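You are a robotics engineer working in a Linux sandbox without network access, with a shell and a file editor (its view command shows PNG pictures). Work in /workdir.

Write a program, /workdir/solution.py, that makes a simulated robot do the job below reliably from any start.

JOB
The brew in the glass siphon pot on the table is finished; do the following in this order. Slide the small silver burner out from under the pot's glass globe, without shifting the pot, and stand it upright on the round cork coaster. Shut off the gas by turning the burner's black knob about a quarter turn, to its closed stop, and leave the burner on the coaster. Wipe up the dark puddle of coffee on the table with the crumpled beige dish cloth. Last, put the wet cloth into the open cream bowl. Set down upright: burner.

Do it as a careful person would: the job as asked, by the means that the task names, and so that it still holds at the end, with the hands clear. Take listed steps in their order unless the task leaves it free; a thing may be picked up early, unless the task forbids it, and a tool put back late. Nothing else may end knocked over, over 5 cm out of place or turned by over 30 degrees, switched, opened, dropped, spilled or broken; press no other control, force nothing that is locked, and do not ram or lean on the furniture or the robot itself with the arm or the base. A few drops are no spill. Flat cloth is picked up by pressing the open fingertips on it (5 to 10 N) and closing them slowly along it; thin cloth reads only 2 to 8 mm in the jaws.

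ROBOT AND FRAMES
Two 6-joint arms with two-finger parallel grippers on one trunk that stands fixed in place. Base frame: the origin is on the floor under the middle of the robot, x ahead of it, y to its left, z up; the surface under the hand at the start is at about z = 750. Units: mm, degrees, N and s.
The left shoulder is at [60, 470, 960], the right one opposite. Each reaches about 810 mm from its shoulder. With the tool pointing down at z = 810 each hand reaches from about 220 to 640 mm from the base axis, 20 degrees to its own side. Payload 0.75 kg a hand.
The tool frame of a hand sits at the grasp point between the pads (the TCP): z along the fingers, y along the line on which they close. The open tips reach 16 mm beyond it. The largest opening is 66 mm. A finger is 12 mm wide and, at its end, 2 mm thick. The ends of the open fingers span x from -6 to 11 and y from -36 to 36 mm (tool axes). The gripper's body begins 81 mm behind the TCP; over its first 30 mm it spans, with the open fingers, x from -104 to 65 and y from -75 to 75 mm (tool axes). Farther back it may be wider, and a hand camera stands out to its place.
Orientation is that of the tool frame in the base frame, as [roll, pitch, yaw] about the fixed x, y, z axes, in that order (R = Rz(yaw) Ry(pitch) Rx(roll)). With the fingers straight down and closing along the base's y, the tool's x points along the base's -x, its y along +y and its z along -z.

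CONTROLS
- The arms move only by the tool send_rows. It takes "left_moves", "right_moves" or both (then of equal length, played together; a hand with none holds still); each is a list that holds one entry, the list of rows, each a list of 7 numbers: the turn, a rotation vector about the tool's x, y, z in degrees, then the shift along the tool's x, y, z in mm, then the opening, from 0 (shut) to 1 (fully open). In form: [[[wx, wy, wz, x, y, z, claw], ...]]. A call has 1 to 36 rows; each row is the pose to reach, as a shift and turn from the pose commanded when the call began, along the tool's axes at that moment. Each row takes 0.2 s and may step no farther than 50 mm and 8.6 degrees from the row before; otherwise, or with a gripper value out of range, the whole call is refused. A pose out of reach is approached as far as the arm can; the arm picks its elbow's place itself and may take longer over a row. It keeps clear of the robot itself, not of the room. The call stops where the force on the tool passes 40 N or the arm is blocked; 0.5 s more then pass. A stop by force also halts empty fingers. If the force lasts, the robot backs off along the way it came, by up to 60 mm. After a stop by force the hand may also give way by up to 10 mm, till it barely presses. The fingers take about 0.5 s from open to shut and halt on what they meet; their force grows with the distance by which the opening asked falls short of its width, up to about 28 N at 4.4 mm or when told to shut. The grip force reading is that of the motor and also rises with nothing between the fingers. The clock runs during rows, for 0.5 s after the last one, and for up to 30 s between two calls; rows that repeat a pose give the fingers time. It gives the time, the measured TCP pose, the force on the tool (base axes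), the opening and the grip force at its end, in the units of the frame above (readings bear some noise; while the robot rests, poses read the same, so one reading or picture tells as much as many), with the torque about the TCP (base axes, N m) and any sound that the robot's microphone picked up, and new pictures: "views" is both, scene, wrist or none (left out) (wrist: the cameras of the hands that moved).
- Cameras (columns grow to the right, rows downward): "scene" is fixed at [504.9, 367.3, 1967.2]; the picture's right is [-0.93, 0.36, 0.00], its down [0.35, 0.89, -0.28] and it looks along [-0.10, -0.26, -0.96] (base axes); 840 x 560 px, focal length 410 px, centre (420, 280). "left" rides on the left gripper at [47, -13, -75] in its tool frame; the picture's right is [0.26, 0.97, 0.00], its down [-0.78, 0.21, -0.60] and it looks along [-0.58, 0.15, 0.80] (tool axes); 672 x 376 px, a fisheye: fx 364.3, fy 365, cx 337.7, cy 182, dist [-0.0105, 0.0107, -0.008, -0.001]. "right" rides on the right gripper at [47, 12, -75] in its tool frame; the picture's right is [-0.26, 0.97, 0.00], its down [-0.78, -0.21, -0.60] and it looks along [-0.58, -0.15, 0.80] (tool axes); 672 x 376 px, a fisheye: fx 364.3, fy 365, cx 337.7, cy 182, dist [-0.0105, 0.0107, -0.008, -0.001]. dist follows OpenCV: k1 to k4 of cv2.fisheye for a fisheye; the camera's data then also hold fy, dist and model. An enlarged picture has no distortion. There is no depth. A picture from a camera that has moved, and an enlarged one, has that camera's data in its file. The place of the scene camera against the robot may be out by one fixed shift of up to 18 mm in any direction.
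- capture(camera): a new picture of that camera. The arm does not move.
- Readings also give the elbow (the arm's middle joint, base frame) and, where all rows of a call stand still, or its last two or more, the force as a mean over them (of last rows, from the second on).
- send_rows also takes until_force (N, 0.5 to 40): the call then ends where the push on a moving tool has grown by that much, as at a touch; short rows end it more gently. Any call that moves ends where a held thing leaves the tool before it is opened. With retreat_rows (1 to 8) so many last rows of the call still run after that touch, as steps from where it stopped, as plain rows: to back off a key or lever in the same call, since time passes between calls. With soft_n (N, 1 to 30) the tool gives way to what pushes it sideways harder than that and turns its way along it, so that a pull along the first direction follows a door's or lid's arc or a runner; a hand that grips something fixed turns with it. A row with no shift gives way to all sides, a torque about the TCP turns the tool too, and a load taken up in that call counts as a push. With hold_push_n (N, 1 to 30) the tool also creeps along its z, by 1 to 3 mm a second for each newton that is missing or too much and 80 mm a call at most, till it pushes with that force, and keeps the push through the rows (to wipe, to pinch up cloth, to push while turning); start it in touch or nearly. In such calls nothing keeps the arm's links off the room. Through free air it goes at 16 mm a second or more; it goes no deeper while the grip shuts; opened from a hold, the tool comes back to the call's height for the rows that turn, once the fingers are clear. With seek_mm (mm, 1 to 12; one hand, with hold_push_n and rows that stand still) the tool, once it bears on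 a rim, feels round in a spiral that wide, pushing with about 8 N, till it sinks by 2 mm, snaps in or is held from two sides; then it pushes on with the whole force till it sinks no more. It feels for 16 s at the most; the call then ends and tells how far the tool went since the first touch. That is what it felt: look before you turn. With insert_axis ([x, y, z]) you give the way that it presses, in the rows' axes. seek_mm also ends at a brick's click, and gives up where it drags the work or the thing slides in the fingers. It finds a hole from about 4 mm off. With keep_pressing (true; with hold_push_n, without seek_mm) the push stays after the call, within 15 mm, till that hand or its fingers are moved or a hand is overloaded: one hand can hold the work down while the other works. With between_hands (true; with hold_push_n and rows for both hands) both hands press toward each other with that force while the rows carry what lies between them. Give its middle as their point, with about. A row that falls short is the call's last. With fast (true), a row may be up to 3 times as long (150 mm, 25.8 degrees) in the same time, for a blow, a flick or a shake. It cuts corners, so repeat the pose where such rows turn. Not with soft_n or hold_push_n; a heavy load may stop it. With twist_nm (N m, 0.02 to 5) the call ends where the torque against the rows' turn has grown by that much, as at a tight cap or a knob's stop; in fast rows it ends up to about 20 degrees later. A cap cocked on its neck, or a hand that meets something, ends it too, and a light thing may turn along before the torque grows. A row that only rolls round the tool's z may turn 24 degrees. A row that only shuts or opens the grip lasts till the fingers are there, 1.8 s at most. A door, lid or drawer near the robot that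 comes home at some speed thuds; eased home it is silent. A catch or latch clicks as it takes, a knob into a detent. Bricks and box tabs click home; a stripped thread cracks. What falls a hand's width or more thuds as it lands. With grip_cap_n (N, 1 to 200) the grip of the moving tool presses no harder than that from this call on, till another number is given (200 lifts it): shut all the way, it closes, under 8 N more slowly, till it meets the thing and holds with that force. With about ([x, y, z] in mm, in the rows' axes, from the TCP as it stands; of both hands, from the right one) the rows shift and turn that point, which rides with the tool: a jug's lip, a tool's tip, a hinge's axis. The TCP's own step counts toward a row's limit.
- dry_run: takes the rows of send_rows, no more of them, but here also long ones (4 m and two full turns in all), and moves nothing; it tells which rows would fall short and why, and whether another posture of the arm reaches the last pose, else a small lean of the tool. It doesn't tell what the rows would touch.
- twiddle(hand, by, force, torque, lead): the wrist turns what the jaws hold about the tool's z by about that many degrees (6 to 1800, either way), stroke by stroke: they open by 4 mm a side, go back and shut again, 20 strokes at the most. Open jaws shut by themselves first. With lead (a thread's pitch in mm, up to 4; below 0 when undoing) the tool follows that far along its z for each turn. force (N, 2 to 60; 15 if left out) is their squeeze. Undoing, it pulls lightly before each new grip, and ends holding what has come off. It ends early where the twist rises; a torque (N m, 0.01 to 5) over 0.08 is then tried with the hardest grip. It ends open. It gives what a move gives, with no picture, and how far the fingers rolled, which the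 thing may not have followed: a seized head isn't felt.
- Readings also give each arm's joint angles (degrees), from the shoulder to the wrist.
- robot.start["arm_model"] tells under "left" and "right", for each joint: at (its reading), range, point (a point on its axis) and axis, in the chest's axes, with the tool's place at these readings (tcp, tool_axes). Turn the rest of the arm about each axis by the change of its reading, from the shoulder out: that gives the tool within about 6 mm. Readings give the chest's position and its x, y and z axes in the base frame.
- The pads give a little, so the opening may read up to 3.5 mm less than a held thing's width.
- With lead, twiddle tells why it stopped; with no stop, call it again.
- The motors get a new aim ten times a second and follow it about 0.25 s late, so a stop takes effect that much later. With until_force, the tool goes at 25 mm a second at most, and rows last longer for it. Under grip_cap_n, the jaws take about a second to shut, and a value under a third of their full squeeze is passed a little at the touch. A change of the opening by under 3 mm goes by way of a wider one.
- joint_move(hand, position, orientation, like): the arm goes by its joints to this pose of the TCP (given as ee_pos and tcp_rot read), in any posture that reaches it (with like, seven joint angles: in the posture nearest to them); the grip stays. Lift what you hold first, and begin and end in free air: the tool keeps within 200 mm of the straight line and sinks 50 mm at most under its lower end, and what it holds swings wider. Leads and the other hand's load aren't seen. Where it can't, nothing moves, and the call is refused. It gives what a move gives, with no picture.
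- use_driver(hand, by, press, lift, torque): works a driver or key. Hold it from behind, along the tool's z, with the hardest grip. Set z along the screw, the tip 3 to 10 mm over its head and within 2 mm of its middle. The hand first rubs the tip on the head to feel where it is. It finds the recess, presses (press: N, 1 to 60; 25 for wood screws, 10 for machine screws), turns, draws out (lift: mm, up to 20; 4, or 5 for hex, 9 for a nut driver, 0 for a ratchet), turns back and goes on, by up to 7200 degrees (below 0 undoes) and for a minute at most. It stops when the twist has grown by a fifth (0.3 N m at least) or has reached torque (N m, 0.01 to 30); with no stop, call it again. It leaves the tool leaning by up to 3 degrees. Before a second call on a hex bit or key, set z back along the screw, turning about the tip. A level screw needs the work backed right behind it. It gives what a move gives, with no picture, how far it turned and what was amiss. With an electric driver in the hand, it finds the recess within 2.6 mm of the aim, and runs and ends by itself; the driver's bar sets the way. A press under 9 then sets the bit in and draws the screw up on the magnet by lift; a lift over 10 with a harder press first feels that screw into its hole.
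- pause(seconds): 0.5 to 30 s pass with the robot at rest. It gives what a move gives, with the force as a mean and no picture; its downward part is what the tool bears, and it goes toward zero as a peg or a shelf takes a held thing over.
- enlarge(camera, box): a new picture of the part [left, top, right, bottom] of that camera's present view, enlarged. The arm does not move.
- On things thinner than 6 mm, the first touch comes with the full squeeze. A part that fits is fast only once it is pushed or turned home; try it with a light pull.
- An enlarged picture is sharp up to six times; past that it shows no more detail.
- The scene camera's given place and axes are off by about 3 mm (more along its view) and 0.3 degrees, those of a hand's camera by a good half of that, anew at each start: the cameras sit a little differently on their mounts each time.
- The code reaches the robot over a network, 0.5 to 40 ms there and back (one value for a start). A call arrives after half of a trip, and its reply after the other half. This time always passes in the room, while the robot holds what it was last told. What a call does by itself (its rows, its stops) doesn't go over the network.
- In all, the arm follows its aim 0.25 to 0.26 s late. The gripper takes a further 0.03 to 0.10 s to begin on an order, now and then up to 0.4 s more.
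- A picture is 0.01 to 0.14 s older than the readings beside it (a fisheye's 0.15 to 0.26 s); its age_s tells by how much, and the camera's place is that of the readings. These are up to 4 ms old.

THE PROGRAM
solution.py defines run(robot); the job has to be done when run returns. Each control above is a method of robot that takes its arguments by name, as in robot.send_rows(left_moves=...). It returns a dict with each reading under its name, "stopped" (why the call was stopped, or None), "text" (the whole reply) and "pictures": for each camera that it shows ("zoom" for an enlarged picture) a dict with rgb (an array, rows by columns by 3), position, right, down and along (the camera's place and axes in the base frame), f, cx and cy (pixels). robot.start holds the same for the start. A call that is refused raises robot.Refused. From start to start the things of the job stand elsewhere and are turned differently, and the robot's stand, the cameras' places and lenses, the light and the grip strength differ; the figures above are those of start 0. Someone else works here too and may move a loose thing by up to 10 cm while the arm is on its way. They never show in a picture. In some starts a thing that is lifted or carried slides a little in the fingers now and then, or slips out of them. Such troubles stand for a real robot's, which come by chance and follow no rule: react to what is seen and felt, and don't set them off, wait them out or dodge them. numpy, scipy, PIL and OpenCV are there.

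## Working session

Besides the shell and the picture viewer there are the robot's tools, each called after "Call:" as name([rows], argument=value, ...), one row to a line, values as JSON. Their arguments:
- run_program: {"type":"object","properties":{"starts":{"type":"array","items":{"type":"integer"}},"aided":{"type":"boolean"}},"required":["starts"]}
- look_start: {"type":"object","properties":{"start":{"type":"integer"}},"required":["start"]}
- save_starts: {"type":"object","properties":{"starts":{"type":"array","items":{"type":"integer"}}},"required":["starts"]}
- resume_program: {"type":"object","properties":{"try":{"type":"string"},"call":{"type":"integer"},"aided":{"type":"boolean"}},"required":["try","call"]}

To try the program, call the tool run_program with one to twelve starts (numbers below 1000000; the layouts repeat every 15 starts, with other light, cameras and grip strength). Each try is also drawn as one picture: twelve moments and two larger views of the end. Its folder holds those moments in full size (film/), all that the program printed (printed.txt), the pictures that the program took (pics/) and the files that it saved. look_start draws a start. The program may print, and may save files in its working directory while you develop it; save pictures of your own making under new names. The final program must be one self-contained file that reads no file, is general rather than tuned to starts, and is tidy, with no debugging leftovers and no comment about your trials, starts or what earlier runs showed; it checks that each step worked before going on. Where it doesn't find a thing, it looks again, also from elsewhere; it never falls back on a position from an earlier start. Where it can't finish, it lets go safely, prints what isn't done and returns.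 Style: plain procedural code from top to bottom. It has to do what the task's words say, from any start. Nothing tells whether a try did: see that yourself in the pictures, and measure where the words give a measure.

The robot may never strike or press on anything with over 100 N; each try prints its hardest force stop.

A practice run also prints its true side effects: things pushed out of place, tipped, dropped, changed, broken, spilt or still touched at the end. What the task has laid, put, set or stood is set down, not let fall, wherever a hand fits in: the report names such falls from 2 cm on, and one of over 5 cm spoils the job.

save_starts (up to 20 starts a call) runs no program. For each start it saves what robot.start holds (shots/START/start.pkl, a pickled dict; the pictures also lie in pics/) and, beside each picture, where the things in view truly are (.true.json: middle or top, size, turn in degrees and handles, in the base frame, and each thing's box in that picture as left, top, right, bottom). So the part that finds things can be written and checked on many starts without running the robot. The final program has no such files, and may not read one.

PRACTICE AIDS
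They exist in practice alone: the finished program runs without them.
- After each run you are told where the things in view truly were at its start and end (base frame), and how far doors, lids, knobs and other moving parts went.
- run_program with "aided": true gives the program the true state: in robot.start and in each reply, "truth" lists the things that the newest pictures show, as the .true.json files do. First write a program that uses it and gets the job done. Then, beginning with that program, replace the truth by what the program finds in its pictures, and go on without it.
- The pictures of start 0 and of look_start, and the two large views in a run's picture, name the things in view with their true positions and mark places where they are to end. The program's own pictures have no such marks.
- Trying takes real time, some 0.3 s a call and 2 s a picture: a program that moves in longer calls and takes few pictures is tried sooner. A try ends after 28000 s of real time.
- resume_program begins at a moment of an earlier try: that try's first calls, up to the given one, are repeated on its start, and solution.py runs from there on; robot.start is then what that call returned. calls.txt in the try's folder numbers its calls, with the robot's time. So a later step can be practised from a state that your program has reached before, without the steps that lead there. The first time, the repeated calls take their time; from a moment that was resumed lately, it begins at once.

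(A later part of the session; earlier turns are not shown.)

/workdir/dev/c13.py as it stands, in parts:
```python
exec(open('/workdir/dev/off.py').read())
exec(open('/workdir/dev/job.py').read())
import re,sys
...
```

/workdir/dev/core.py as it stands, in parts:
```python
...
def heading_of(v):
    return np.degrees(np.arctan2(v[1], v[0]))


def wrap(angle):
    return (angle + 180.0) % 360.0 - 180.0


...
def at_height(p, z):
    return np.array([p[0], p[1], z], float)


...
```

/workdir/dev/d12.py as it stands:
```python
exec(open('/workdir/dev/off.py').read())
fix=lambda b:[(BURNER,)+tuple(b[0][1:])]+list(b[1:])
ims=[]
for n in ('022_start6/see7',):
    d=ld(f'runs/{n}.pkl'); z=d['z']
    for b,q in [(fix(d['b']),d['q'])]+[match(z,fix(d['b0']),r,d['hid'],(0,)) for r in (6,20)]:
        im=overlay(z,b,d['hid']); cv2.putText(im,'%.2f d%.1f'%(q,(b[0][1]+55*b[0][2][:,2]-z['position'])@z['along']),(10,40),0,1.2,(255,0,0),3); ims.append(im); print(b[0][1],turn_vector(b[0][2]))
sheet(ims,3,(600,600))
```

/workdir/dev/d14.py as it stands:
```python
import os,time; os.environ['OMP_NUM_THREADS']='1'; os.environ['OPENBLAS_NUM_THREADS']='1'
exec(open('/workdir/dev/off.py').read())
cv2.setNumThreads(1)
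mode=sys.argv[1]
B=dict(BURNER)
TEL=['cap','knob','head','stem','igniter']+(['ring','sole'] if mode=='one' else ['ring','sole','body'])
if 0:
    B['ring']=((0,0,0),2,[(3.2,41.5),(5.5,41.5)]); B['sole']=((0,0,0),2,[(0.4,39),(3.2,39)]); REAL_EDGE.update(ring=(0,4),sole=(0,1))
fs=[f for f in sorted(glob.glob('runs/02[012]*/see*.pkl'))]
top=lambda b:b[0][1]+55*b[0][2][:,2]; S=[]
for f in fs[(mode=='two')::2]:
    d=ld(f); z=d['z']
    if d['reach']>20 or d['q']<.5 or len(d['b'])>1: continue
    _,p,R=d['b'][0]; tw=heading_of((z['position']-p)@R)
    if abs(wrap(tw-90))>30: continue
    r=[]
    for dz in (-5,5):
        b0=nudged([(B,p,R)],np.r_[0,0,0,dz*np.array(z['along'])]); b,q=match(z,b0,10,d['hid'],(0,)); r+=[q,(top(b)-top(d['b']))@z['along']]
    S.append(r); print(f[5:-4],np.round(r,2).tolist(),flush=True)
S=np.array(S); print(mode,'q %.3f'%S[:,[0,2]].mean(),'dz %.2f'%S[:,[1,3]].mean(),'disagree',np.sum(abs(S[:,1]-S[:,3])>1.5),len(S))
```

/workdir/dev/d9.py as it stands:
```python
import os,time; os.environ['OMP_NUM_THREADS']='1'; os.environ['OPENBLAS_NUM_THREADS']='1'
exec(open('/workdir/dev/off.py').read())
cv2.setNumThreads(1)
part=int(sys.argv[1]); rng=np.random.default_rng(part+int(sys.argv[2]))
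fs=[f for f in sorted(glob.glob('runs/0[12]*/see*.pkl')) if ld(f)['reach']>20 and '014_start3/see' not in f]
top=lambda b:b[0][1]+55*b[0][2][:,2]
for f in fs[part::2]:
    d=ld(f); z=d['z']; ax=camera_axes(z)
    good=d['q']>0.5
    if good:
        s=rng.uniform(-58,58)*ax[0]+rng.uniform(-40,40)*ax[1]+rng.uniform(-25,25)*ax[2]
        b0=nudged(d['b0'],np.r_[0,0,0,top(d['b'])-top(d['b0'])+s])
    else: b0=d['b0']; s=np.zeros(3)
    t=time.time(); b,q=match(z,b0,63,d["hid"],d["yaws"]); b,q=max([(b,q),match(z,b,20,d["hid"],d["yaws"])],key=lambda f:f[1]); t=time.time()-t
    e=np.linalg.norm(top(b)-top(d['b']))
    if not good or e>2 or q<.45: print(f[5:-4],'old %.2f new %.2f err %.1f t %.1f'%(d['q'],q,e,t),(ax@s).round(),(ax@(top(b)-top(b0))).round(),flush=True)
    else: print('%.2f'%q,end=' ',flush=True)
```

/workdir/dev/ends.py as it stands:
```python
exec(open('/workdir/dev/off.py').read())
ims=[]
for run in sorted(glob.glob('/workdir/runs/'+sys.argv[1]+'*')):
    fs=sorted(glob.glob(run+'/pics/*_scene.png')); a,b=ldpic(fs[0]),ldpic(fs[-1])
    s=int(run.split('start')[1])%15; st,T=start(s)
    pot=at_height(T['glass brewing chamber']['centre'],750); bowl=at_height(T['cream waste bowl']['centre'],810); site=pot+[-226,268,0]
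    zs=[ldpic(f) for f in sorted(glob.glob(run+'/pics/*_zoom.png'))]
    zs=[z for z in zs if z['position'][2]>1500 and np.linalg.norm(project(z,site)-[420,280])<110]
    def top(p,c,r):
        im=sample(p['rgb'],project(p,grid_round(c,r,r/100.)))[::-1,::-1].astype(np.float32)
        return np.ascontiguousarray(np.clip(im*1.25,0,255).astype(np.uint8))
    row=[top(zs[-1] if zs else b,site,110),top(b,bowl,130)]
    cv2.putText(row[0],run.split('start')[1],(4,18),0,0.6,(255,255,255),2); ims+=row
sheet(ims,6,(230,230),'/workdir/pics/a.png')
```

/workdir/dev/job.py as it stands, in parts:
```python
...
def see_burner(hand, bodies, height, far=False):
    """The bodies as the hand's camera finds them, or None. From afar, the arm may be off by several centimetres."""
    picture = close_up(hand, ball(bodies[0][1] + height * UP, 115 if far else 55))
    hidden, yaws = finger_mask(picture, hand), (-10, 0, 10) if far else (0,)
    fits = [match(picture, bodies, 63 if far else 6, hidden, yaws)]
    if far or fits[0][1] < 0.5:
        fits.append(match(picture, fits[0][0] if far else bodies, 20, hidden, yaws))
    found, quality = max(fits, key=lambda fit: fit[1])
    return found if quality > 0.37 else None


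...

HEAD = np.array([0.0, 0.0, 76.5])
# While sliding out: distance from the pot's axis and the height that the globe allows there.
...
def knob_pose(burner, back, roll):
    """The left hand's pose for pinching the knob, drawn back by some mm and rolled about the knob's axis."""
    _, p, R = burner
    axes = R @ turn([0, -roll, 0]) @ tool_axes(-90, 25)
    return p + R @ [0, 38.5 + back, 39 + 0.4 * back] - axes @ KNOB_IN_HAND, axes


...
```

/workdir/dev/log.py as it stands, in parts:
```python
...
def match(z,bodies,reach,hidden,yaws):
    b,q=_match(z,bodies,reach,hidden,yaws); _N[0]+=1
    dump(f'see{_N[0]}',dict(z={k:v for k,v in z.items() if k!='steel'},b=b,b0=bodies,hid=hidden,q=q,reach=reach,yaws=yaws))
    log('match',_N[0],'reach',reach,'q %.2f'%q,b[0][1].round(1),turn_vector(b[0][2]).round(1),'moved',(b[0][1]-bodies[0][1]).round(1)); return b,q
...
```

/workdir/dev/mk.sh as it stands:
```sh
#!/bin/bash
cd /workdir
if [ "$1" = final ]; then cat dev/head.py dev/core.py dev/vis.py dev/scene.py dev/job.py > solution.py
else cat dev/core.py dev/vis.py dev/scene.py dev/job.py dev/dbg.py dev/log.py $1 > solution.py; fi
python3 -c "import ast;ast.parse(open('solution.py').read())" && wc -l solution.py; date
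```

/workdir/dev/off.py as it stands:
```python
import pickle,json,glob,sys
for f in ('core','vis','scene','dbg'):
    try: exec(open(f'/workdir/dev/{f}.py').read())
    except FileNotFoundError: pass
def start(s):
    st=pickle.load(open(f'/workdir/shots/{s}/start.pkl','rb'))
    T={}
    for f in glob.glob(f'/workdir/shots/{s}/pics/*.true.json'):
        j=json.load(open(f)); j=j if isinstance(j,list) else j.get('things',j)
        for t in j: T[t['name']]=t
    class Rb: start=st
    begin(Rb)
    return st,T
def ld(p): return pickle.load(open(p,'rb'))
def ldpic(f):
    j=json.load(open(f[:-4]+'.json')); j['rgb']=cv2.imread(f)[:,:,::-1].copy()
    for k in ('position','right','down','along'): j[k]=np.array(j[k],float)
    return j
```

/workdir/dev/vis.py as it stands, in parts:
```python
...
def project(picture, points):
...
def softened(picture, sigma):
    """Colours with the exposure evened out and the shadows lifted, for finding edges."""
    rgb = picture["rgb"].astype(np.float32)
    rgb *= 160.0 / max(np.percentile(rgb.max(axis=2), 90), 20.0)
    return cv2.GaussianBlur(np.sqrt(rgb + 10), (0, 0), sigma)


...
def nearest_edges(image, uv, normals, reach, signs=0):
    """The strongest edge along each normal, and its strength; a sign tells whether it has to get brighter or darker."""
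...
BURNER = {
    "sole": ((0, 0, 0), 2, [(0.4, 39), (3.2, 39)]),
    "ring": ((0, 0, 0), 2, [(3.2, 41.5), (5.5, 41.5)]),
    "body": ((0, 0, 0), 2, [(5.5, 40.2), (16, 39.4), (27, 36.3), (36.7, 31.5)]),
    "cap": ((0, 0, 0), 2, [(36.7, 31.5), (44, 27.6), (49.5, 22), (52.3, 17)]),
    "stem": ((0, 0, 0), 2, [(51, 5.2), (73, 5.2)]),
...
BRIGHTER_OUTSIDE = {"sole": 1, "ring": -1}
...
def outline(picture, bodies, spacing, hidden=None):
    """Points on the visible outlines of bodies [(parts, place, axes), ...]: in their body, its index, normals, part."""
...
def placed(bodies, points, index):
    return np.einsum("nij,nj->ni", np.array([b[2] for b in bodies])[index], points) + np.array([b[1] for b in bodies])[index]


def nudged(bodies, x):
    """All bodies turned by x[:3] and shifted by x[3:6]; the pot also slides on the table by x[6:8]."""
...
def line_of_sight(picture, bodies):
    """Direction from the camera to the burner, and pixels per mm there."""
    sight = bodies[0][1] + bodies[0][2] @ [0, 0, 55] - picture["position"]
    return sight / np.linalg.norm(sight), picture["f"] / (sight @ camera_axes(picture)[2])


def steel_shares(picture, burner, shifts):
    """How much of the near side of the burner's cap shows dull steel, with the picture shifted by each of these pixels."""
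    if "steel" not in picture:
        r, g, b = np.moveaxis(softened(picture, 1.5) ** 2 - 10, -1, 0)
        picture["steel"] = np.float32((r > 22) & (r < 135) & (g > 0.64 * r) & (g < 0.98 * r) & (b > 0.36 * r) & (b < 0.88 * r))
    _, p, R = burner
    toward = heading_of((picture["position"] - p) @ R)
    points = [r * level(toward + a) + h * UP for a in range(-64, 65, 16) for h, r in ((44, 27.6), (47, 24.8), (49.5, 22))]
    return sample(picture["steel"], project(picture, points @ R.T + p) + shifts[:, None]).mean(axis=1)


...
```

```bash
cd /workdir; cat > dev/d16.py <<'E'
import os; os.environ['OMP_NUM_THREADS']='1'; os.environ['OPENBLAS_NUM_THREADS']='1'
exec(open('/workdir/dev/off.py').read())
from scipy.sparse import lil_matrix
views=[]
fs=sorted(glob.glob('runs/02[0-3]*/see*.pkl'))
for k,f in enumerate(fs):
    d=ld(f); z=d['z']
    if d['q']<.52 or d['reach']>20 or '023_start10' in f: continue
    _,p,R=d['b'][0]; s=(z['position']-p)@R; knob=abs(wrap(heading_of(s)-90))<30
    if (knob and k%4) or (not knob and k%3==0): continue
    b=[(BURNER,p,R)]
    if knob: b,q=match(z,b,6,d['hid'],(0,))
    views.append(dict(f=f,z=z,hid=d['hid'],b=b,kind='knob' if knob else 'level' if s[2]<60 else 'steep',im=softened(z,1.0).astype(np.float16)))
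print(len(views),flush=True)
B0={n:(np.array(o,float),a,np.array(pr,float)) for n,(o,a,pr) in BURNER.items()}
keys=[(n,i,j) for n in B0 for i in range(len(B0[n][2])) for j in (0,1) if (n,i) not in (('body',3),('sole',1),('ring',1)) and (n,i,j) not in (('ring',0,1),('body',0,0),('body',1,0),('body',2,0),('cap',1,0),('cap',2,0),('stem',0,0),('stem',1,0),('stem',1,1),('sole',0,0),('socket',0,0),('socket',1,0),('socket',1,1),('knob',0,0))]
def shape(x):
    B={n:(o.copy(),a,pr.copy()) for n,(o,a,pr) in B0.items()}
    for (n,i,j),v in zip(keys,x): B[n][2][i,j]+=v
    B['body'][2][3]=B['cap'][2][0]; B['sole'][2][1]=[B['ring'][2][0,0],B['sole'][2][0,1]]; B['stem'][2][1,1]=B['stem'][2][0,1]; B['socket'][2][1]=[B['igniter'][2][0,0],B['socket'][2][0,1]]
    B['igniter'][0][1]+=x[-1]; B['socket'][0][1]+=x[-1]
    return B
x=np.zeros(len(keys)+1)
for it,reach in enumerate((2.5,2.0,1.5,1.2,1.0,0.8)):
    B=shape(x); obs=[]
    for v in views:
        z=v['z']; v['b']=b=[(B,)+tuple(v['b'][0][1:])]; sc=line_of_sight(z,b)[1]
        pts,idx,n,names=outline(z,b,1.5*sc,v['hid'])
        seen,st=nearest_edges(v['im'].astype(np.float32),project(z,placed(b,pts,idx)),n,max(2,round(reach*sc)),[BRIGHTER_OUTSIDE.get(k,0) for k in names])
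        par=[]
        for name in set(names):
            m=np.nonzero(names==name)[0]; o,a,pr=B[name]; dd=pts[m]-o; h=dd[:,a].copy(); t=np.interp(h,pr[:,0],np.arange(len(pr))); dd[:,a]=0
            par.append((name,m,t,dd/np.interp(t,np.arange(len(pr)),pr[:,1])[:,None]))
        obs.append((par,seen,n,np.minimum(st/.5,1),sc,len(pts),names))
    def pts_of(B,par,N):
        P=np.zeros((N,3))
        for name,m,t,u in par:
            o,a,pr=B[name]; k=np.arange(len(pr)); q=u*np.interp(t,k,pr[:,1])[:,None]; q[:,a]=np.interp(t,k,pr[:,0]); P[m]=q+o
        return P
    def res(v,ob,B,y):
        par,seen,n,w,sc,N,_=ob; b=nudged(v['b'],y); return ((project(v['z'],pts_of(B,par,N)@b[0][2].T+b[0][1])-seen)*n).sum(1)/sc
    for gn in range(3):
        B=shape(x); Bs=[shape(x+.01*e) for e in np.eye(len(x))]; H=np.eye(len(x))*.5; g=-.5*x; keep=[]
        for v,ob in zip(views,obs):
            r=res(v,ob,B,np.zeros(6)); w=ob[3]/np.sqrt(1+(r*3/reach)**2)
            Jp=np.array([res(v,ob,B,.01*e)-r for e in np.eye(6)]).T*100*w[:,None]; Js=np.array([res(v,ob,b,np.zeros(6))-r for b in Bs]).T*100*w[:,None]; r=r*w
            A=np.linalg.inv(Jp.T@Jp+np.diag([.05,.05,.01,.001,.001,.001])); C=Jp.T@Js
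            H+=Js.T@Js-C.T@A@C; g+=-(Js.T@r-C.T@A@Jp.T@r); keep.append((A,C,Jp.T@r))
        dx=np.linalg.solve(H,g); x+=dx
        for v,(A,C,gr) in zip(views,keep): v['b']=nudged(v['b'],-A@(gr+C@dx))
    B=shape(x); R=[(res(v,ob,B,np.zeros(6)),ob[3]) for v,ob in zip(views,obs)]
    print(it,'inl',np.mean(np.concatenate([(abs(r)<.3)&(w>.5) for r,w in R])).round(3),flush=True)
for n,(o,a,pr) in B.items(): print(n,o.round(1),pr.round(1).tolist())
for kind in ('level','steep','knob'):
    D=[]
    for v in views:
        if v['kind']==kind:
            b0=ld(v['f'])['b'][0]; b=v['b'][0]; X=np.array([0,0,76.5]) if kind!='knob' else np.array([0,38.5,39]); dd=b[1]+b[2]@X-b0[1]-b0[2]@X; a=at_height(b0[1]-v['z']['position'],0); D.append([dd@a/np.linalg.norm(a),dd[2]])
    print(kind,len(D),'shift away/up',np.mean(D,0).round(2).tolist(),np.std(D,0).round(2).tolist())
E
time python3 dev/d16.py
```

```text
82
0 inl 0.703
1 inl 0.735
2 inl 0.768
3 inl 0.78
4 inl 0.799
5 inl 0.824
sole [0. 0. 0.] [[0.4, 40.9], [2.9, 40.9]]
ring [0. 0. 0.] [[2.9, 41.5], [5.5, 41.5]]
body [0. 0. 0.] [[5.5, 40.7], [16.0, 39.9], [27.0, 36.8], [36.8, 31.4]]
cap [0. 0. 0.] [[36.8, 31.4], [44.0, 27.8], [49.5, 22.4], [51.5, 17.6]]
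stem [0. 0. 0.] [[51.0, 5.0], [73.0, 5.0]]
head [0. 0. 0.] [[71.1, 7.2], [73.7, 12.5], [77.7, 12.9], [80.3, 10.8]]
knob [ 0.  0. 39.] [[30.6, 8.0], [40.7, 8.2], [42.5, 7.9]]
igniter [  0.  -33.1   0. ] [[40.4, 6.0], [48.9, 6.1], [50.0, 5.0]]
socket [  0.  -33.1   0. ] [[20.0, 7.7], [40.4, 7.7]]
level 34 shift away/up [-0.96, 0.17] [0.86, 0.16]
steep 28 shift away/up [-0.67, 0.41] [0.55, 0.3]
knob 20 shift away/up [-1.84, 0.17] [1.72, 0.3]
real	0m46.399s
user	0m45.346s
sys	0m0.976s
```

```bash
cd /workdir; python3 - <<'E'
s=open('dev/vis.py').read()
a=s.index('    "sole": ((0'); b=s.index('}\nPOT')
s=s[:a]+'''    "sole": ((0, 0, 0), 2, [(0.4, 40.9), (2.9, 40.9)]),
    "ring": ((0, 0, 0), 2, [(2.9, 41.5), (5.5, 41.5)]),
    "body": ((0, 0, 0), 2, [(5.5, 40.7), (16, 39.9), (27, 36.8), (36.8, 31.4)]),
    "cap": ((0, 0, 0), 2, [(36.8, 31.4), (44, 27.8), (49.5, 22.4), (51.5, 17.6)]),
    "stem": ((0, 0, 0), 2, [(51, 5.0), (73, 5.0)]),
    "head": ((0, 0, 0), 2, [(71.1, 7.2), (73.7, 12.5), (77.7, 12.9), (80.3, 10.8)]),
    "knob": ((0, 0, 39), 1, [(30.6, 8.0), (40.7, 8.2), (42.5, 7.9)]),
    "igniter": ((0, -33.1, 0), 2, [(40.4, 6.0), (48.9, 6.1), (50, 5.0)]),
    "socket": ((0, -33.1, 0), 2, [(20, 7.7), (40.4, 7.7)]),
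'''+s[b:]
s=s.replace("((44, 27.6), (47, 24.8), (49.5, 22))","((44, 27.8), (47, 25), (49.5, 22.4))")
open('dev/vis.py','w').write(s)
s=open('dev/job.py').read()
s=s.replace("HEAD = np.array([0.0, 0.0, 76.5])","HEAD = np.array([0.0, 0.0, 76.2])")
open('dev/job.py','w').write(s)
E
python3 dev/d12.py; time (python3 dev/d10.py 0 & python3 dev/d10.py 1; wait); cat > dev/d17.py <<'E'
import pickle,numpy as np
R=[x for p in (0,1) for x in pickle.load(open(f'/tmp/neg/r{p}.pkl','rb'))]
f=lambda x:f'{x[1][5:-4]} {x[2]:.2f}->{x[3]:.2f} e{x[4]:.1f}'
P=[x for x in R if x[0]=='P']; N=[x for x in R if x[0]=='N']
print(len(P),len(N),'t',np.mean([x[5] for x in P]),'median q',np.median([x[3] for x in P]))
print('low P',[f(x) for x in sorted(P,key=lambda x:x[3])[:10]])
print('err P',[f(x) for x in sorted(P,key=lambda x:-x[4])[:10]])
print('high N',[f(x) for x in sorted(N,key=lambda x:-x[3])[:10]])
print('W',[f(x) for x in R if x[0]=='W'])
E
python3 dev/d17.py
```

```text
[461.7  -6.  738.2] [2.5 3.6 1. ]
[461.5  -7.1 738.6] [1.9 3.7 0.5]
[461.5  -7.  738.6] [1.9 3.7 0.5]
130 170 t 1.6217417900378888 median q 0.6853690430065866
low P ['019_start3/see7 0.22->0.08 e33.8', '019_start3/see8 0.30->0.08 e11.1', '021_start4/see6 0.29->0.09 e13.5', '021_start4/see7 0.33->0.09 e0.4', '022_start10/see3 0.60->0.54 e1.6', '021_start11/see2 0.66->0.54 e1.0', '021_start26/see10 0.58->0.55 e1.7', '022_start10/see8 0.54->0.57 e1.4', '021_start26/see2 0.65->0.57 e1.6', '021_start26/see11 0.60->0.57 e1.4']
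err P ['019_start3/see7 0.22->0.08 e33.8', '021_start4/see6 0.29->0.09 e13.5', '019_start3/see8 0.30->0.08 e11.1', '022_start7/see2 0.61->0.68 e2.6', '021_start26/see14 0.69->0.67 e2.5', '013_start0/see2 0.57->0.73 e2.4', '021_start11/see4 0.63->0.65 e2.4', '022_start7/see3 0.57->0.68 e2.3', '020_start11/see4 0.61->0.65 e2.3', '020_start8/see2 0.52->0.71 e2.3']
high N ['022_start10/see16 0.71->0.39 e12.0', '019_start3/see17 0.59->0.34 e7.3', '020_start13/see7 0.64->0.33 e12.7', '021_start11/see13 0.66->0.33 e16.0', '022_start6/see9 0.61->0.33 e30.1', '022_start9/see17 0.63->0.33 e10.9', '021_start12/see13 0.50->0.32 e26.1', '022_start4/see10 0.65->0.31 e33.5', '019_start3/see18 0.57->0.31 e13.0', '013_start0/see10 0.56->0.30 e15.6']
W ['023_start10/see3 0.43->0.15 e40.9', '023_start10/see5 0.38->0.29 e31.6', '023_start10/see7 0.50->0.18 e26.0', '023_start10/see2 0.34->0.15 e38.0', '023_start10/see4 0.47->0.27 e29.3', '023_start10/see6 0.48->0.29 e21.8', '023_start10/see8 0.42->0.17 e19.4']
real	4m16.492s
user	8m6.732s
sys	0m12.053s
```

```bash
cd /workdir; sed -i 's/if far or fits\[0\]\[1\] < 0.5:/if far or fits[0][1] < 0.56:/; s/return found if quality > 0.37 else None/return found if quality > 0.44 else None/' dev/job.py
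sed -i "s/    good=d\['q'\]>0.5/    good=d['q']>0.5; d['b0']=[(BURNER,)+tuple(d['b0'][0][1:])]+list(d['b0'][1:])/; s/e>2 or q<.45/e>5 or q<.55/" dev/d9.py
time (python3 dev/d9.py 0 3 > /tmp/o0 & python3 dev/d9.py 1 3 >/tmp/o1; wait); cat /tmp/o0 /tmp/o1;  (python3 dev/d14.py one >/tmp/o0 & python3 dev/d14.py two >/tmp/o1; wait); cat /tmp/o0 /tmp/o1 | awk '{gsub(/[\[\],]/,""); print}' | awk '($3-$5>1.5||$5-$3>1.5||$2=="q"||$2<0.56||$4<0.56)'; cat dev/c14.py
```

```text
0.62 0.61 014_start2/see1 old 0.62 new 0.55 err 0.7 t 3.9 [ -2. -27.  12.] [  2.  27. -12.]
0.59 0.67 0.78 0.76 0.71 0.72 0.71 0.74 0.63 0.76 0.57 0.67 0.60 0.74 0.68 021_start26/see1 old 0.67 new 0.54 err 4.5 t 4.2 [ 43. -18.   3.] [-44.  19.  -7.]
0.70 021_start4/see1 old 0.67 new 0.55 err 1.8 t 4.2 [-37.  20.  13.] [ 37. -19. -14.]
022_start10/see1 old 0.41 new 0.57 err 76.1 t 4.1 [0. 0. 0.] [ 45. -13. -11.]
0.58 0.64 0.71 022_start4/see1 old 0.66 new 0.51 err 0.6 t 4.2 [ 33.  23. -22.] [-33. -23.  22.]
0.76 0.74 0.59 0.64 022_start9/see1 old 0.64 new 0.55 err 1.5 t 3.8 [  5.  16. -22.] [ -6. -16.  21.]
022_start9/see11 old 0.30 new 0.77 err 25.0 t 3.7 [0. 0. 0.] [ 57.  26. -27.]
022_start9/see13 old 0.33 new 0.73 err 15.1 t 5.6 [0. 0. 0.] [ 51.  33. -23.]
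0.71 023_start10/see1 old 0.44 new 0.56 err 75.4 t 5.4 [0. 0. 0.] [ 44. -13. -13.]
0.73 0.70 0.75 0.70 0.59 0.75 0.59 0.69 0.72 0.70 020_start13/see1 old 0.63 new 0.51 err 3.3 t 4.1 [ 3. 11. 22.] [ -3. -10. -25.]
020_start5/see1 old 0.64 new 0.54 err 0.3 t 3.7 [ 10. -19.  21.] [-10.  18. -22.]
0.68 0.75 020_start8/see6 old 0.58 new 0.73 err 7.6 t 4.2 [-36.  -3.  -7.] [36.  2. 14.]
0.76 021_start12/see1 old 0.68 new 0.50 err 2.5 t 4.1 [45. -9. 12.] [-45.  10. -14.]
0.78 021_start26/see13 old 0.62 new 0.51 err 3.2 t 4.5 [ 37. -18.  -6.] [-38.  19.   3.]
021_start26/see9 old 0.62 new 0.54 err 2.9 t 5.2 [-18.  38.  -4.] [ 17. -37.   1.]
0.69 0.67 022_start10/see6 old 0.26 new 0.64 err 43.6 t 4.0 [0. 0. 0.] [ 44. -15. -10.]
022_start26/see1 old 0.66 new 0.54 err 3.3 t 3.9 [-46.  -9.  19.] [ 45.  10. -22.]
0.71 0.73 0.61 0.81 022_start7/see1 old 0.67 new 0.54 err 0.9 t 3.7 [ 17. -10.  -0.] [-17.  11.  -1.]
0.68 022_start9/see10 old 0.35 new 0.48 err 10.2 t 3.7 [0. 0. 0.] [ 52.  31. -12.]
022_start9/see12 old 0.30 new 0.77 err 10.4 t 4.6 [0. 0. 0.] [ 57.  26. -27.]
022_start9/see14 old 0.43 new 0.73 err 2.0 t 5.8 [0. 0. 0.] [ 51.  33. -23.]
022_start9/see9 old 0.33 new 0.48 err 17.8 t 5.8 [0. 0. 0.] [ 52.  31. -12.]
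0.62 one q 0.798 dz -1.38 disagree 0 44
two q 0.802 dz -0.93 disagree 0 44
exec(open('/workdir/dev/off.py').read())
import re,time
from multiprocessing import Pool
def one(run):
    out=[]
    L=open(run+'/log.txt').read().splitlines()
    fs=[f for f in sorted(glob.glob(run+'/pics/*.png')) if not f.split('/')[-1].startswith('000')]
    n=0; tab=None
    for l in L:
        m=re.search(r'pic (\d+) (\w+) (\w+)',l)
        if m:
            n=int(m.group(1))
            if m.group(2)=='capture' and m.group(3)=='scene': tab=table_colour(ldpic(fs[n-1]))
        m=re.search(r'burner_in +-> \(\[(.*?)\] (\S+) (\S+)\)',l)
        if m:
            pl=np.array(m.group(1).split(),float); y=float(m.group(2)); p=ldpic(fs[n-1]); p['table']=tab
            t0=time.time(); a=burner_in(p,pl+[3,-2,0],y,24,180); t1=time.time()
            f=max(burner_in(p,pl+d,y,20,60)[2] for d in ([60,0,0],[-60,0,0],[0,60,0],[0,-60,0]))
            out.append('%s %s z%.0f old %4.0f %s | new %4.0f %.2f d%.1f false %.2f'%(run[5:],fs[n-1][-12:-9],pl[2],y,m.group(3),a[1],a[2],apart(a[0],pl),f))
    return out
with Pool(6) as P:
    for o in P.map(one,sorted(glob.glob('runs/014*')+glob.glob('runs/019*')+glob.glob('runs/02*'))): print('\n'.join(o))
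real	2m26.094s
user	4m41.767s
sys	0m4.645s
```

```bash
cd /workdir; sed -i "s/Pool(6)/Pool(2)/; s/sorted(glob.glob('runs\/014\*')+glob.glob('runs\/019\*')+glob.glob('runs\/02\*'))/sorted(glob.glob('runs\/02[12]*'))/" dev/c14.py; time OMP_NUM_THREADS=1 OPENBLAS_NUM_THREADS=1 python3 dev/c14.py > /tmp/o0; awk '{print $10, $12, $13}' /tmp/o0 | head -0; sort -k10 -n /tmp/o0 | head -8; echo; sort -k13 -n /tmp/o0 | tail -4; wc -l /tmp/o0
```

```text
021_start4 063 z750 old  -29 0.09 | new  -34 0.25 d30.4 false 0.50
021_start4 066 z750 old   -0 0.36 | new   -0 0.50 d0.0 false 0.26
022_start26 090 z766 old  -32 0.61 | new  -32 0.59 d0.0 false 0.26
021_start11 087 z767 old  -34 0.40 | new  -32 0.60 d0.5 false 0.27
021_start11 090 z768 old  -28 0.41 | new  -27 0.62 d0.0 false 0.27
021_start26 086 z767 old  -44 0.31 | new  -29 0.62 d5.0 false 0.26
021_start26 129 z767 old  106 0.37 | new  -79 0.67 d1.6 false 0.23
021_start26 192 z768 old   33 0.36 | new  -59 0.67 d1.0 false 0.31

021_start26 189 z767 old   42 0.34 | new  -68 0.70 d0.0 false 0.30
021_start26 192 z768 old   33 0.36 | new  -59 0.67 d1.0 false 0.31
021_start26 182 z768 old   22 0.41 | new -122 0.70 d0.7 false 0.32
021_start4 063 z750 old  -29 0.09 | new  -34 0.25 d30.4 false 0.50
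69 /tmp/o0
real	2m8.827s
user	4m9.371s
sys	0m2.:00s
```

```bash
cd /workdir; sed -i 's/return p + R @ \[0, 38.5 + back, 39 + 0.4 \* back\]/return p + R @ [0, 38.8 + back, 39 + 0.4 * back]/' dev/job.py; dev/mk.sh
```

```text
1562 solution.py
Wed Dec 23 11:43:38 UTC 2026
```

Call:
run_program(starts=[10,9,44,45,46,38])

```text
start 10: the program ran to its end; ended at 311 s after 187 calls; force stops 0; side effects: none; picture: runs/024_start10/film.png
truly, at the start (base frame, mm): butane burner middle [580.0, 30.0, 792.0], turned 180.0 degrees; coaster middle [421.0, -68.0, 753.0], turned 53.0 degrees; gas knob middle [580.0, 67.0, 789.0], turned to 90.0 degrees (shut 0.0, open 120.0); beige dish cloth middle [546.0, 388.0, 761.0], its own corners [[572.0, 366.0, 753.0], [510.0, 255.0, 754.0], [419.0, 473.0, 754.0], [655.0, 487.0, 755.0]], 68% lying open; cream waste bowl middle [286.0, 642.0, 784.0], turned 120.0 degrees; glass brewing chamber middle [580.0, 30.0, 979.0], turned 180.0 degrees; smoked plastic grounds cup middle [309.0, -321.0, 778.0], turned 172.0 degrees; paper towel middle [471.0, -234.0, 753.0], its own corners [[588.0, -204.0, 752.0], [392.0, -155.0, 760.0], [360.0, -265.0, 751.0], [564.0, -315.0, 751.0]], 93% lying open; black coffee scoop middle [420.0, -330.0, 756.0], turned 142.0 degrees; black chamber stand middle [488.0, -264.0, 786.0], turned 180.0 degrees; igniter button middle [580.0, -3.0, 795.0], slid to -0.0 (shut 0.0, open 4.0); bamboo stirring paddle middle [527.0, -246.0, 772.0], turned 142.0 degrees; glass siphon pot middle [604.0, 30.0, 850.0], turned 180.0 degrees
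truly, at the end (base frame, mm): butane burner middle [421.0, -61.0, 798.0], turned -146.0 degrees; coaster middle [421.0, -65.0, 753.0], turned 52.0 degrees; beige dish cloth middle [289.0, 643.0, 791.0], its own corners [[306.0, 629.0, 761.0], [250.0, 631.0, 767.0], [270.0, 613.0, 762.0], [265.0, 688.0, 779.0]], 18% lying open; cream waste bowl middle [286.0, 642.0, 784.0], turned 120.0 degrees; black coffee scoop middle [420.0, -330.0, 756.0], turned 142.0 degrees; black chamber stand middle [488.0, -264.0, 786.0], turned 180.0 degrees; smoked plastic grounds cup middle [309.0, -321.0, 778.0], turned 172.0 degrees; bamboo stirring paddle middle [527.0, -246.0, 772.0], turned 142.0 degrees; paper towel middle [471.0, -234.0, 753.0], its own corners [[588.0, -204.0, 752.0], [392.0, -155.0, 760.0], [360.0, -265.0, 751.0], [564.0, -315.0, 751.0]], 93% lying open
truly, parts that move: gas knob turns from 0 (shut) to 120 (open) degrees: 90 at the start, -0 to 90 on the way, -0 at the end; igniter button slides from 0 (shut) to 4 (open) mm: -0 at the start, -0 to -0 on the way, -0 at the end
The job is done.

start 9: the program ran to its end; ended at 348 s after 212 calls; force stops 0; side effects: none; picture: runs/024_start9/film.png
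truly, at the start (base frame, mm): butane burner middle [530.0, 30.0, 792.0], turned 180.0 degrees; coaster middle [276.0, -69.0, 753.0], turned -69.0 degrees; gas knob middle [530.0, 67.0, 789.0], turned to 90.0 degrees (shut 0.0, open 120.0); beige dish cloth middle [496.0, 388.0, 761.0], its own corners [[522.0, 366.0, 753.0], [460.0, 255.0, 754.0], [369.0, 473.0, 754.0], [605.0, 487.0, 755.0]], 68% lying open; cream waste bowl middle [293.0, 630.0, 784.0], turned -152.0 degrees; glass brewing chamber middle [530.0, 30.0, 979.0], turned 180.0 degrees; glass siphon pot middle [554.0, 30.0, 850.0], turned 180.0 degrees; igniter button middle [530.0, -3.0, 795.0], slid to -0.0 (shut 0.0, open 4.0); paper towel middle [421.0, -234.0, 753.0], its own corners [[538.0, -204.0, 752.0], [342.0, -155.0, 760.0], [310.0, -265.0, 751.0], [514.0, -315.0, 751.0]], 93% lying open; bamboo stirring paddle middle [477.0, -246.0, 772.0], turned 142.0 degrees; black chamber stand middle [438.0, -264.0, 786.0], turned 180.0 degrees; black coffee scoop middle [370.0, -330.0, 756.0], turned 142.0 degrees; smoked plastic grounds cup middle [259.0, -321.0, 778.0], turned 172.0 degrees
truly, at the end (base frame, mm): butane burner middle [271.0, -80.0, 798.0], turned 158.0 degrees; coaster middle [269.0, -82.0, 753.0], turned -69.0 degrees; beige dish cloth middle [291.0, 631.0, 787.0], its own corners [[299.0, 636.0, 760.0], [264.0, 625.0, 762.0], [294.0, 595.0, 764.0], [310.0, 635.0, 761.0]], 18% lying open; cream waste bowl middle [293.0, 630.0, 784.0], turned -152.0 degrees; black chamber stand middle [438.0, -264.0, 786.0], turned 180.0 degrees; black coffee scoop middle [370.0, -330.0, 756.0], turned 142.0 degrees; bamboo stirring paddle middle [477.0, -246.0, 772.0], turned 142.0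 degrees; paper towel middle [421.0, -234.0, 753.0], its own corners [[538.0, -204.0, 752.0], [342.0, -155.0, 760.0], [310.0, -265.0, 751.0], [514.0, -315.0, 751.0]], 93% lying open; smoked plastic grounds cup middle [259.0, -321.0, 778.0], turned 172.0 degrees; glass brewing chamber middle [530.0, 30.0, 979.0], turned 180.0 degrees
truly, parts that move: gas knob turns from 0 (shut) to 120 (open) degrees: 90 at the start, -0 to 90 on the way, -0 at the end; igniter button slides from 0 (shut) to 4 (open) mm: -0 at the start, -0 to -0 on the way, -0 at the end
The job is done.

start 44: the program ran to its end; ended at 296 s after 184 calls; force stops 0; side effects: none; picture: runs/024_start44/film.png
truly, at the start (base frame, mm): butane burner middle [580.0, 30.0, 792.0], turned 180.0 degrees; coaster middle [267.0, -107.0, 753.0], turned -131.0 degrees; beige dish cloth middle [546.0, 388.0, 761.0], its own corners [[572.0, 366.0, 753.0], [510.0, 255.0, 754.0], [419.0, 473.0, 754.0], [655.0, 487.0, 755.0]], 68% lying open; cream waste bowl middle [269.0, 564.0, 784.0], turned -92.0 degrees; glass brewing chamber middle [580.0, 30.0, 979.0], turned 180.0 degrees; smoked plastic grounds cup middle [309.0, -321.0, 778.0], turned 172.0 degrees; paper towel middle [471.0, -234.0, 753.0], its own corners [[588.0, -204.0, 752.0], [392.0, -155.0, 760.0], [360.0, -265.0, 751.0], [564.0, -315.0, 751.0]], 93% lying open; black chamber stand middle [488.0, -264.0, 786.0], turned 180.0 degrees; black coffee scoop middle [420.0, -330.0, 756.0], turned 142.0 degrees; bamboo stirring paddle middle [527.0, -246.0, 772.0], turned 142.0 degrees; igniter button middle [580.0, -3.0, 795.0], slid to -0.0 (shut 0.0, open 4.0); glass siphon pot middle [604.0, 30.0, 850.0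], turned 180.0 degrees
truly, at the end (base frame, mm): butane burner middle [270.0, -102.0, 798.0], turned 154.0 degrees; coaster middle [269.0, -104.0, 753.0], turned -133.0 degrees; beige dish cloth middle [268.0, 567.0, 791.0], its own corners [[289.0, 552.0, 760.0], [259.0, 557.0, 760.0], [228.0, 586.0, 781.0], [293.0, 594.0, 767.0]], 16% lying open; cream waste bowl middle [269.0, 564.0, 784.0], turned -92.0 degrees; black coffee scoop middle [420.0, -330.0, 756.0], turned 142.0 degrees; black chamber stand middle [488.0, -264.0, 786.0], turned 180.0 degrees; smoked plastic grounds cup middle [309.0, -321.0, 778.0], turned 172.0 degrees; bamboo stirring paddle middle [527.0, -246.0, 772.0], turned 142.0 degrees; paper towel middle [471.0, -234.0, 753.0], its own corners [[588.0, -204.0, 752.0], [392.0, -155.0, 760.0], [360.0, -265.0, 751.0], [564.0, -315.0, 751.0]], 93% lying open
truly, parts that move: igniter button slides from 0 (shut) to 4 (open) mm: -0 at the start, -0 to -0 on the way, -0 at the end; gas knob turns from 0 (shut) to 120 (open) degrees: 90 at the start, -0 to 90 on the way, -0 at the end
The job is done.

start 45: the program ran to its end; ended at 421 s after 264 calls; force stops 0; side effects: none; picture: runs/024_start45/film.png
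truly, at the start (base frame, mm): butane burner middle [530.0, 30.0, 792.0], turned -180.0 degrees; coaster middle [347.0, -11.0, 753.0], turned -107.0 degrees; gas knob middle [530.0, 67.0, 789.0], turned to 90.0 degrees (shut 0.0, open 120.0); beige dish cloth middle [496.0, 389.0, 761.0], its own corners [[521.0, 366.0, 753.0], [459.0, 255.0, 754.0], [369.0, 473.0, 754.0], [605.0, 488.0, 755.0]], 68% lying open; cream waste bowl middle [405.0, 573.0, 784.0], turned 5.0 degrees; glass brewing chamber middle [530.0, 30.0, 979.0], turned 180.0 degrees; igniter button middle [530.0, -3.0, 795.0], slid to -0.0 (shut 0.0, open 4.0); glass siphon pot middle [554.0, 30.0, 850.0], turned 180.0 degrees; paper towel middle [421.0, -233.0, 753.0], its own corners [[538.0, -204.0, 752.0], [342.0, -155.0, 760.0], [311.0, -265.0, 751.0], [514.0, -315.0, 751.0]], 93% lying open; bamboo stirring paddle middle [477.0, -246.0, 772.0], turned 142.0 degrees; black chamber stand middle [438.0, -264.0, 786.0], turned -180.0 degrees; black coffee scoop middle [370.0, -330.0, 756.0], turned 142.0 degrees; smoked plastic grounds cup middle [259.0, -321.0, 778.0], turned 172.0 degrees
truly, at the end (base frame, mm): butane burner middle [351.0, -3.0, 798.0], turned -172.0 degrees; coaster middle [349.0, -6.0, 753.0], turned -107.0 degrees; gas knob middle [346.0, 34.0, 795.0], turned to -0.0 degrees (shut 0.0, open 120.0); beige dish cloth middle [408.0, 572.0, 791.0], its own corners [[391.0, 544.0, 761.0], [386.0, 546.0, 763.0], [376.0, 592.0, 764.0], [433.0, 588.0, 763.0]], 18% lying open; cream waste bowl middle [405.0, 573.0, 784.0], turned 5.0 degrees; black chamber stand middle [438.0, -264.0, 786.0], turned -180.0 degrees; black coffee scoop middle [370.0, -330.0, 756.0], turned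 142.0 degrees; bamboo stirring paddle middle [477.0, -246.0, 772.0], turned 142.0 degrees; paper towel middle [421.0, -233.0, 753.0], its own corners [[538.0, -204.0, 752.0], [342.0, -155.0, 760.0], [311.0, -265.0, 751.0], [514.0, -315.0, 751.0]], 93% lying open; smoked plastic grounds cup middle [259.0, -321.0, 778.0], turned 172.0 degrees; igniter button middle [355.0, -36.0, 801.0], slid to -0.0 (shut 0.0, open 4.0); glass brewing chamber middle [530.0, 30.0, 979.0], turned 180.0 degrees
truly, parts that move: gas knob turns from 0 (shut) to 120 (open) degrees: 90 at the start, -0 to 90 on the way, -0 at the end; igniter button slides from 0 (shut) to 4 (open) mm: -0 at the start, -0 to -0 on the way, -0 at the end
The job is done.

start 46: the program ran to its end; ended at 292 s after 180 calls; force stops 0; side effects: none; picture: runs/024_start46/film.png
truly, at the start (base frame, mm): butane burner middle [580.0, -20.0, 792.0], turned 180.0 degrees; coaster middle [419.0, -97.0, 753.0], turned -51.0 degrees; gas knob middle [580.0, 17.0, 789.0], turned to 90.0 degrees (shut 0.0, open 120.0); beige dish cloth middle [546.0, 338.0, 761.0], its own corners [[571.0, 316.0, 753.0], [510.0, 205.0, 754.0], [419.0, 423.0, 754.0], [655.0, 437.0, 755.0]], 68% lying open; cream waste bowl middle [287.0, 493.0, 784.0], turned -166.0 degrees; glass brewing chamber middle [580.0, -20.0, 979.0], turned 180.0 degrees; glass siphon pot middle [604.0, -20.0, 850.0], turned 180.0 degrees
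truly, at the end (base frame, mm): butane burner middle [415.0, -90.0, 798.0], turned -149.0 degrees; coaster middle [415.0, -95.0, 753.0], turned -52.0 degrees; gas knob middle [396.0, -58.0, 795.0], turned to -0.0 degrees (shut 0.0, open 120.0); beige dish cloth middle [295.0, 498.0, 789.0], its own corners [[285.0, 462.0, 761.0], [261.0, 487.0, 760.0], [221.0, 505.0, 820.0], [308.0, 517.0, 762.0]], 19% lying open; cream waste bowl middle [287.0, 493.0, 784.0], turned -166.0 degrees; black coffee scoop middle [420.0, -380.0, 756.0], turned 142.0 degrees; black chamber stand middle [488.0, -314.0, 786.0], turned 180.0 degrees; bamboo stirring paddle middle [527.0, -296.0, 772.0], turned 142.0 degrees; smoked plastic grounds cup middle [309.0, -371.0, 778.0], turned 172.0 degrees; paper towel middle [471.0, -284.0, 753.0], its own corners [[588.0, -254.0, 752.0], [392.0, -205.0, 760.0], [360.0, -315.0, 751.0], [564.0, -365.0, 751.0]], 93% lying open; glass brewing chamber middle [580.0, -20.0, 979.0], turned 180.0 degrees
truly, parts that move: gas knob turns from 0 (shut) to 120 (open) degrees: 90 at the start, -0 to 90 on the way, -0 at the end; igniter button slides from 0 (shut) to 4 (open) mm: -0 at the start, -0 to -0 on the way, -0 at the end
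The job is done.

start 38: the program ran to its end; ended at 311 s after 202 calls; force stops 0; side effects: none; picture: runs/024_start38/film.png
truly, at the start (base frame, mm): butane burner middle [530.0, -20.0, 792.0], turned -180.0 degrees; coaster middle [235.0, -126.0, 753.0], turned -138.0 degrees; gas knob middle [530.0, 17.0, 789.0], turned to 90.0 degrees (shut 0.0, open 120.0); beige dish cloth middle [496.0, 339.0, 761.0], its own corners [[521.0, 316.0, 753.0], [459.0, 205.0, 754.0], [369.0, 423.0, 754.0], [605.0, 438.0, 755.0]], 68% lying open; cream waste bowl middle [398.0, 510.0, 784.0], turned -48.0 degrees; glass brewing chamber middle [530.0, -20.0, 979.0], turned 180.0 degrees; igniter button middle [530.0, -53.0, 795.0], slid to -0.0 (shut 0.0, open 4.0); glass siphon pot middle [554.0, -20.0, 850.0], turned 180.0 degrees; paper towel middle [421.0, -283.0, 753.0], its own corners [[538.0, -254.0, 752.0], [342.0, -205.0, 760.0], [311.0, -315.0, 751.0], [514.0, -365.0, 751.0]], 93% lying open; bamboo stirring paddle middle [477.0, -296.0, 772.0], turned 142.0 degrees; black chamber stand middle [438.0, -314.0, 786.0], turned -180.0 degrees; black coffee scoop middle [370.0, -380.0, 756.0], turned 142.0 degrees; smoked plastic grounds cup middle [259.0, -371.0, 778.0], turned 172.0 degrees
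truly, at the end (base frame, mm): butane burner middle [239.0, -121.0, 798.0], turned 146.0 degrees; coaster middle [237.0, -121.0, 753.0], turned -139.0 degrees; gas knob middle [260.0, -90.0, 795.0], turned to -0.0 degrees (shut 0.0, open 120.0); beige dish cloth middle [400.0, 504.0, 791.0], its own corners [[411.0, 481.0, 761.0], [367.0, 500.0, 760.0], [339.0, 480.0, 813.0], [410.0, 530.0, 761.0]], 17% lying open; cream waste bowl middle [398.0, 510.0, 784.0], turned -48.0 degrees; black chamber stand middle [438.0, -314.0, 786.0], turned -180.0 degrees; bamboo stirring paddle middle [477.0, -296.0, 772.0], turned 142.0 degrees; black coffee scoop middle [370.0, -380.0, 756.0], turned 142.0 degrees; paper towel middle [421.0, -283.0, 753.0], its own corners [[538.0, -254.0, 752.0], [342.0, -205.0, 760.0], [311.0, -315.0, 751.0], [514.0, -365.0, 751.0]], 93% lying open; smoked plastic grounds cup middle [259.0, -371.0, 778.0], turned 172.0 degrees; glass brewing chamber middle [530.0, -20.0, 979.0], turned 180.0 degrees; glass siphon pot middle [554.0, -20.0, 850.0], turned 180.0 degrees
truly, parts that move: gas knob turns from 0 (shut) to 120 (open) degrees: 90 at the start, -0 to 90 on the way, -0 at the end; igniter button slides from 0 (shut) to 4 (open) mm: -0 at the start, -0 to -0 on the way, -0 at the end
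The job is done.
```

```bash
cd /workdir; python3 dev/sum.py 024 | cut -c1-260; python3 dev/ends.py 024; for r in runs/024*; do echo $r $(grep -o "reach [0-9]* q [0-9.]*" $r/log.txt | awk '{printf "%s:%s ",$2,$4}'); done
```

```text
== 024_start10
6:way(32.68 8) 48:grip25.2 99:K(90.00 0.69) 99:rolls(-28.00 28.00) 121:K(33.00 0.64) 121:rolls(-25.50 25.50) 146:K(-1.50 0.61) 146:ckTrue 157:share0.00 161:ps([-7 9 0] 1.00) 166:ps([-3 3 0.] 0.89) 193:pinchTrue 233:wipeTrue 237:st1377 273:wipeTrue 277:st([] []
== 024_start38
5:way(32.24 8) 39:grip25.1 65:SHORT ["ld meet the robot's body; short by 4.0 mm and 0.0 degrees)"] 70:way(103.47 45) 105:grip25.1 144:K(90.00 0.64) 144:rolls(-28.00 28.00) 167:K(36.00 0.59) 167:rolls(-27.00 27.00) 190:K(3.00 0.52) 190:ckTrue 202:share0.00 205:
== 024_start44
5:way(33.57 8) 32:grip24.6 61:way(104.33 45) 86:grip25.3 129:K(91.50 0.60) 129:rolls(-28.00 28.00) 150:K(33.00 0.66) 150:rolls(-25.50 25.50) 173:K(0.00 0.53) 173:ckTrue 184:share0.01 188:ps([-5 8 0.] 0.97) 193:ps([-3 -6 0.] 0.94) 217:pinchTrue 258:wipeTrue 261
== 024_start45
5:way(35.50 8) 37:grip25.1 59:SHORT ["ld meet the robot's body; short by 9.0 mm and 1.0 degrees)"] 64:way(87.53 45) 96:grip30.4 101:NOGRASP 101:way(87.42 45) 123:grip30.1 129:NOGRASP 129:way(87.42 45) 159:grip30.0 164:NOGRASP 164:way(87.41 45) 195:grip25.2 244
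== 024_start46
6:way(30.17 8) 39:grip24.8 87:K(90.00 0.71) 87:rolls(-28.00 28.00) 109:K(34.50 0.63) 109:rolls(-26.25 26.25) 131:K(-1.50 0.61) 131:ckTrue 142:share0.01 146:ps([1 6 0] 0.98) 150:ps([3 0 0.] 0.91) 174:pinchTrue 216:wipeTrue 220:st591 255:wipeTrue 258:st([] []) 2
== 024_start9
6:way(35.00 8) 37:grip25.2 68:way(108.72 45) 97:grip25.2 133:K(90.00 0.64) 133:rolls(-28.00 28.00) 156:K(33.00 0.65) 156:rolls(-25.50 25.50) 182:K(0.00 0.50) 182:ckTrue 193:share0.01 197:ps([4 16 0.] 0.89) 201:ps([-9 -18 0.] 0.86) 225:pinchTrue 268:wipeTrue 27
runs/024_start10 63:0.57 20:0.58 6:0.53 20:0.53 6:0.63 6:0.61 6:0.59 63:0.64 20:0.63 6:0.80 6:0.78 6:0.78 6:0.78 6:0.78 6:0.79 6:0.79
runs/024_start38 63:0.55 20:0.55 6:0.71 6:0.66 6:0.64 63:0.73 20:0.74 6:0.77 6:0.78 6:0.76 63:0.73 20:0.74 6:0.86 6:0.82 6:0.81 6:0.86 6:0.81 6:0.81 6:0.85
runs/024_start44 63:0.50 20:0.51 6:0.62 6:0.65 6:0.59 63:0.73 20:0.73 6:0.73 6:0.76 6:0.76 63:0.70 20:0.70 6:0.81 6:0.83 6:0.79 6:0.84 6:0.81 6:0.76 6:0.87
runs/024_start45 63:0.50 20:0.50 6:0.74 6:0.70 6:0.60 63:0.74 20:0.74 6:0.74 6:0.77 6:0.81 63:0.75 20:0.74 6:0.76 6:0.74 6:0.84 63:0.72 20:0.72 6:0.73 6:0.78 6:0.83 63:0.71 20:0.72 6:0.73 6:0.77 6:0.79 63:0.65 20:0.65 6:0.84 6:0.82 6:0.82 6:0.81 6:0.80 6:0.81 6:0.82
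runs/024_start46 63:0.58 20:0.58 6:0.68 6:0.68 6:0.64 63:0.66 20:0.66 6:0.76 6:0.80 6:0.81 6:0.78 6:0.77 6:0.80 6:0.79
runs/024_start9 63:0.60 20:0.60 6:0.72 6:0.67 6:0.61 63:0.79 20:0.80 6:0.72 6:0.78 6:0.77 63:0.72 20:0.72 6:0.75 6:0.82 6:0.78 6:0.80 6:0.81 6:0.79 6:0.81 6:0.82
```

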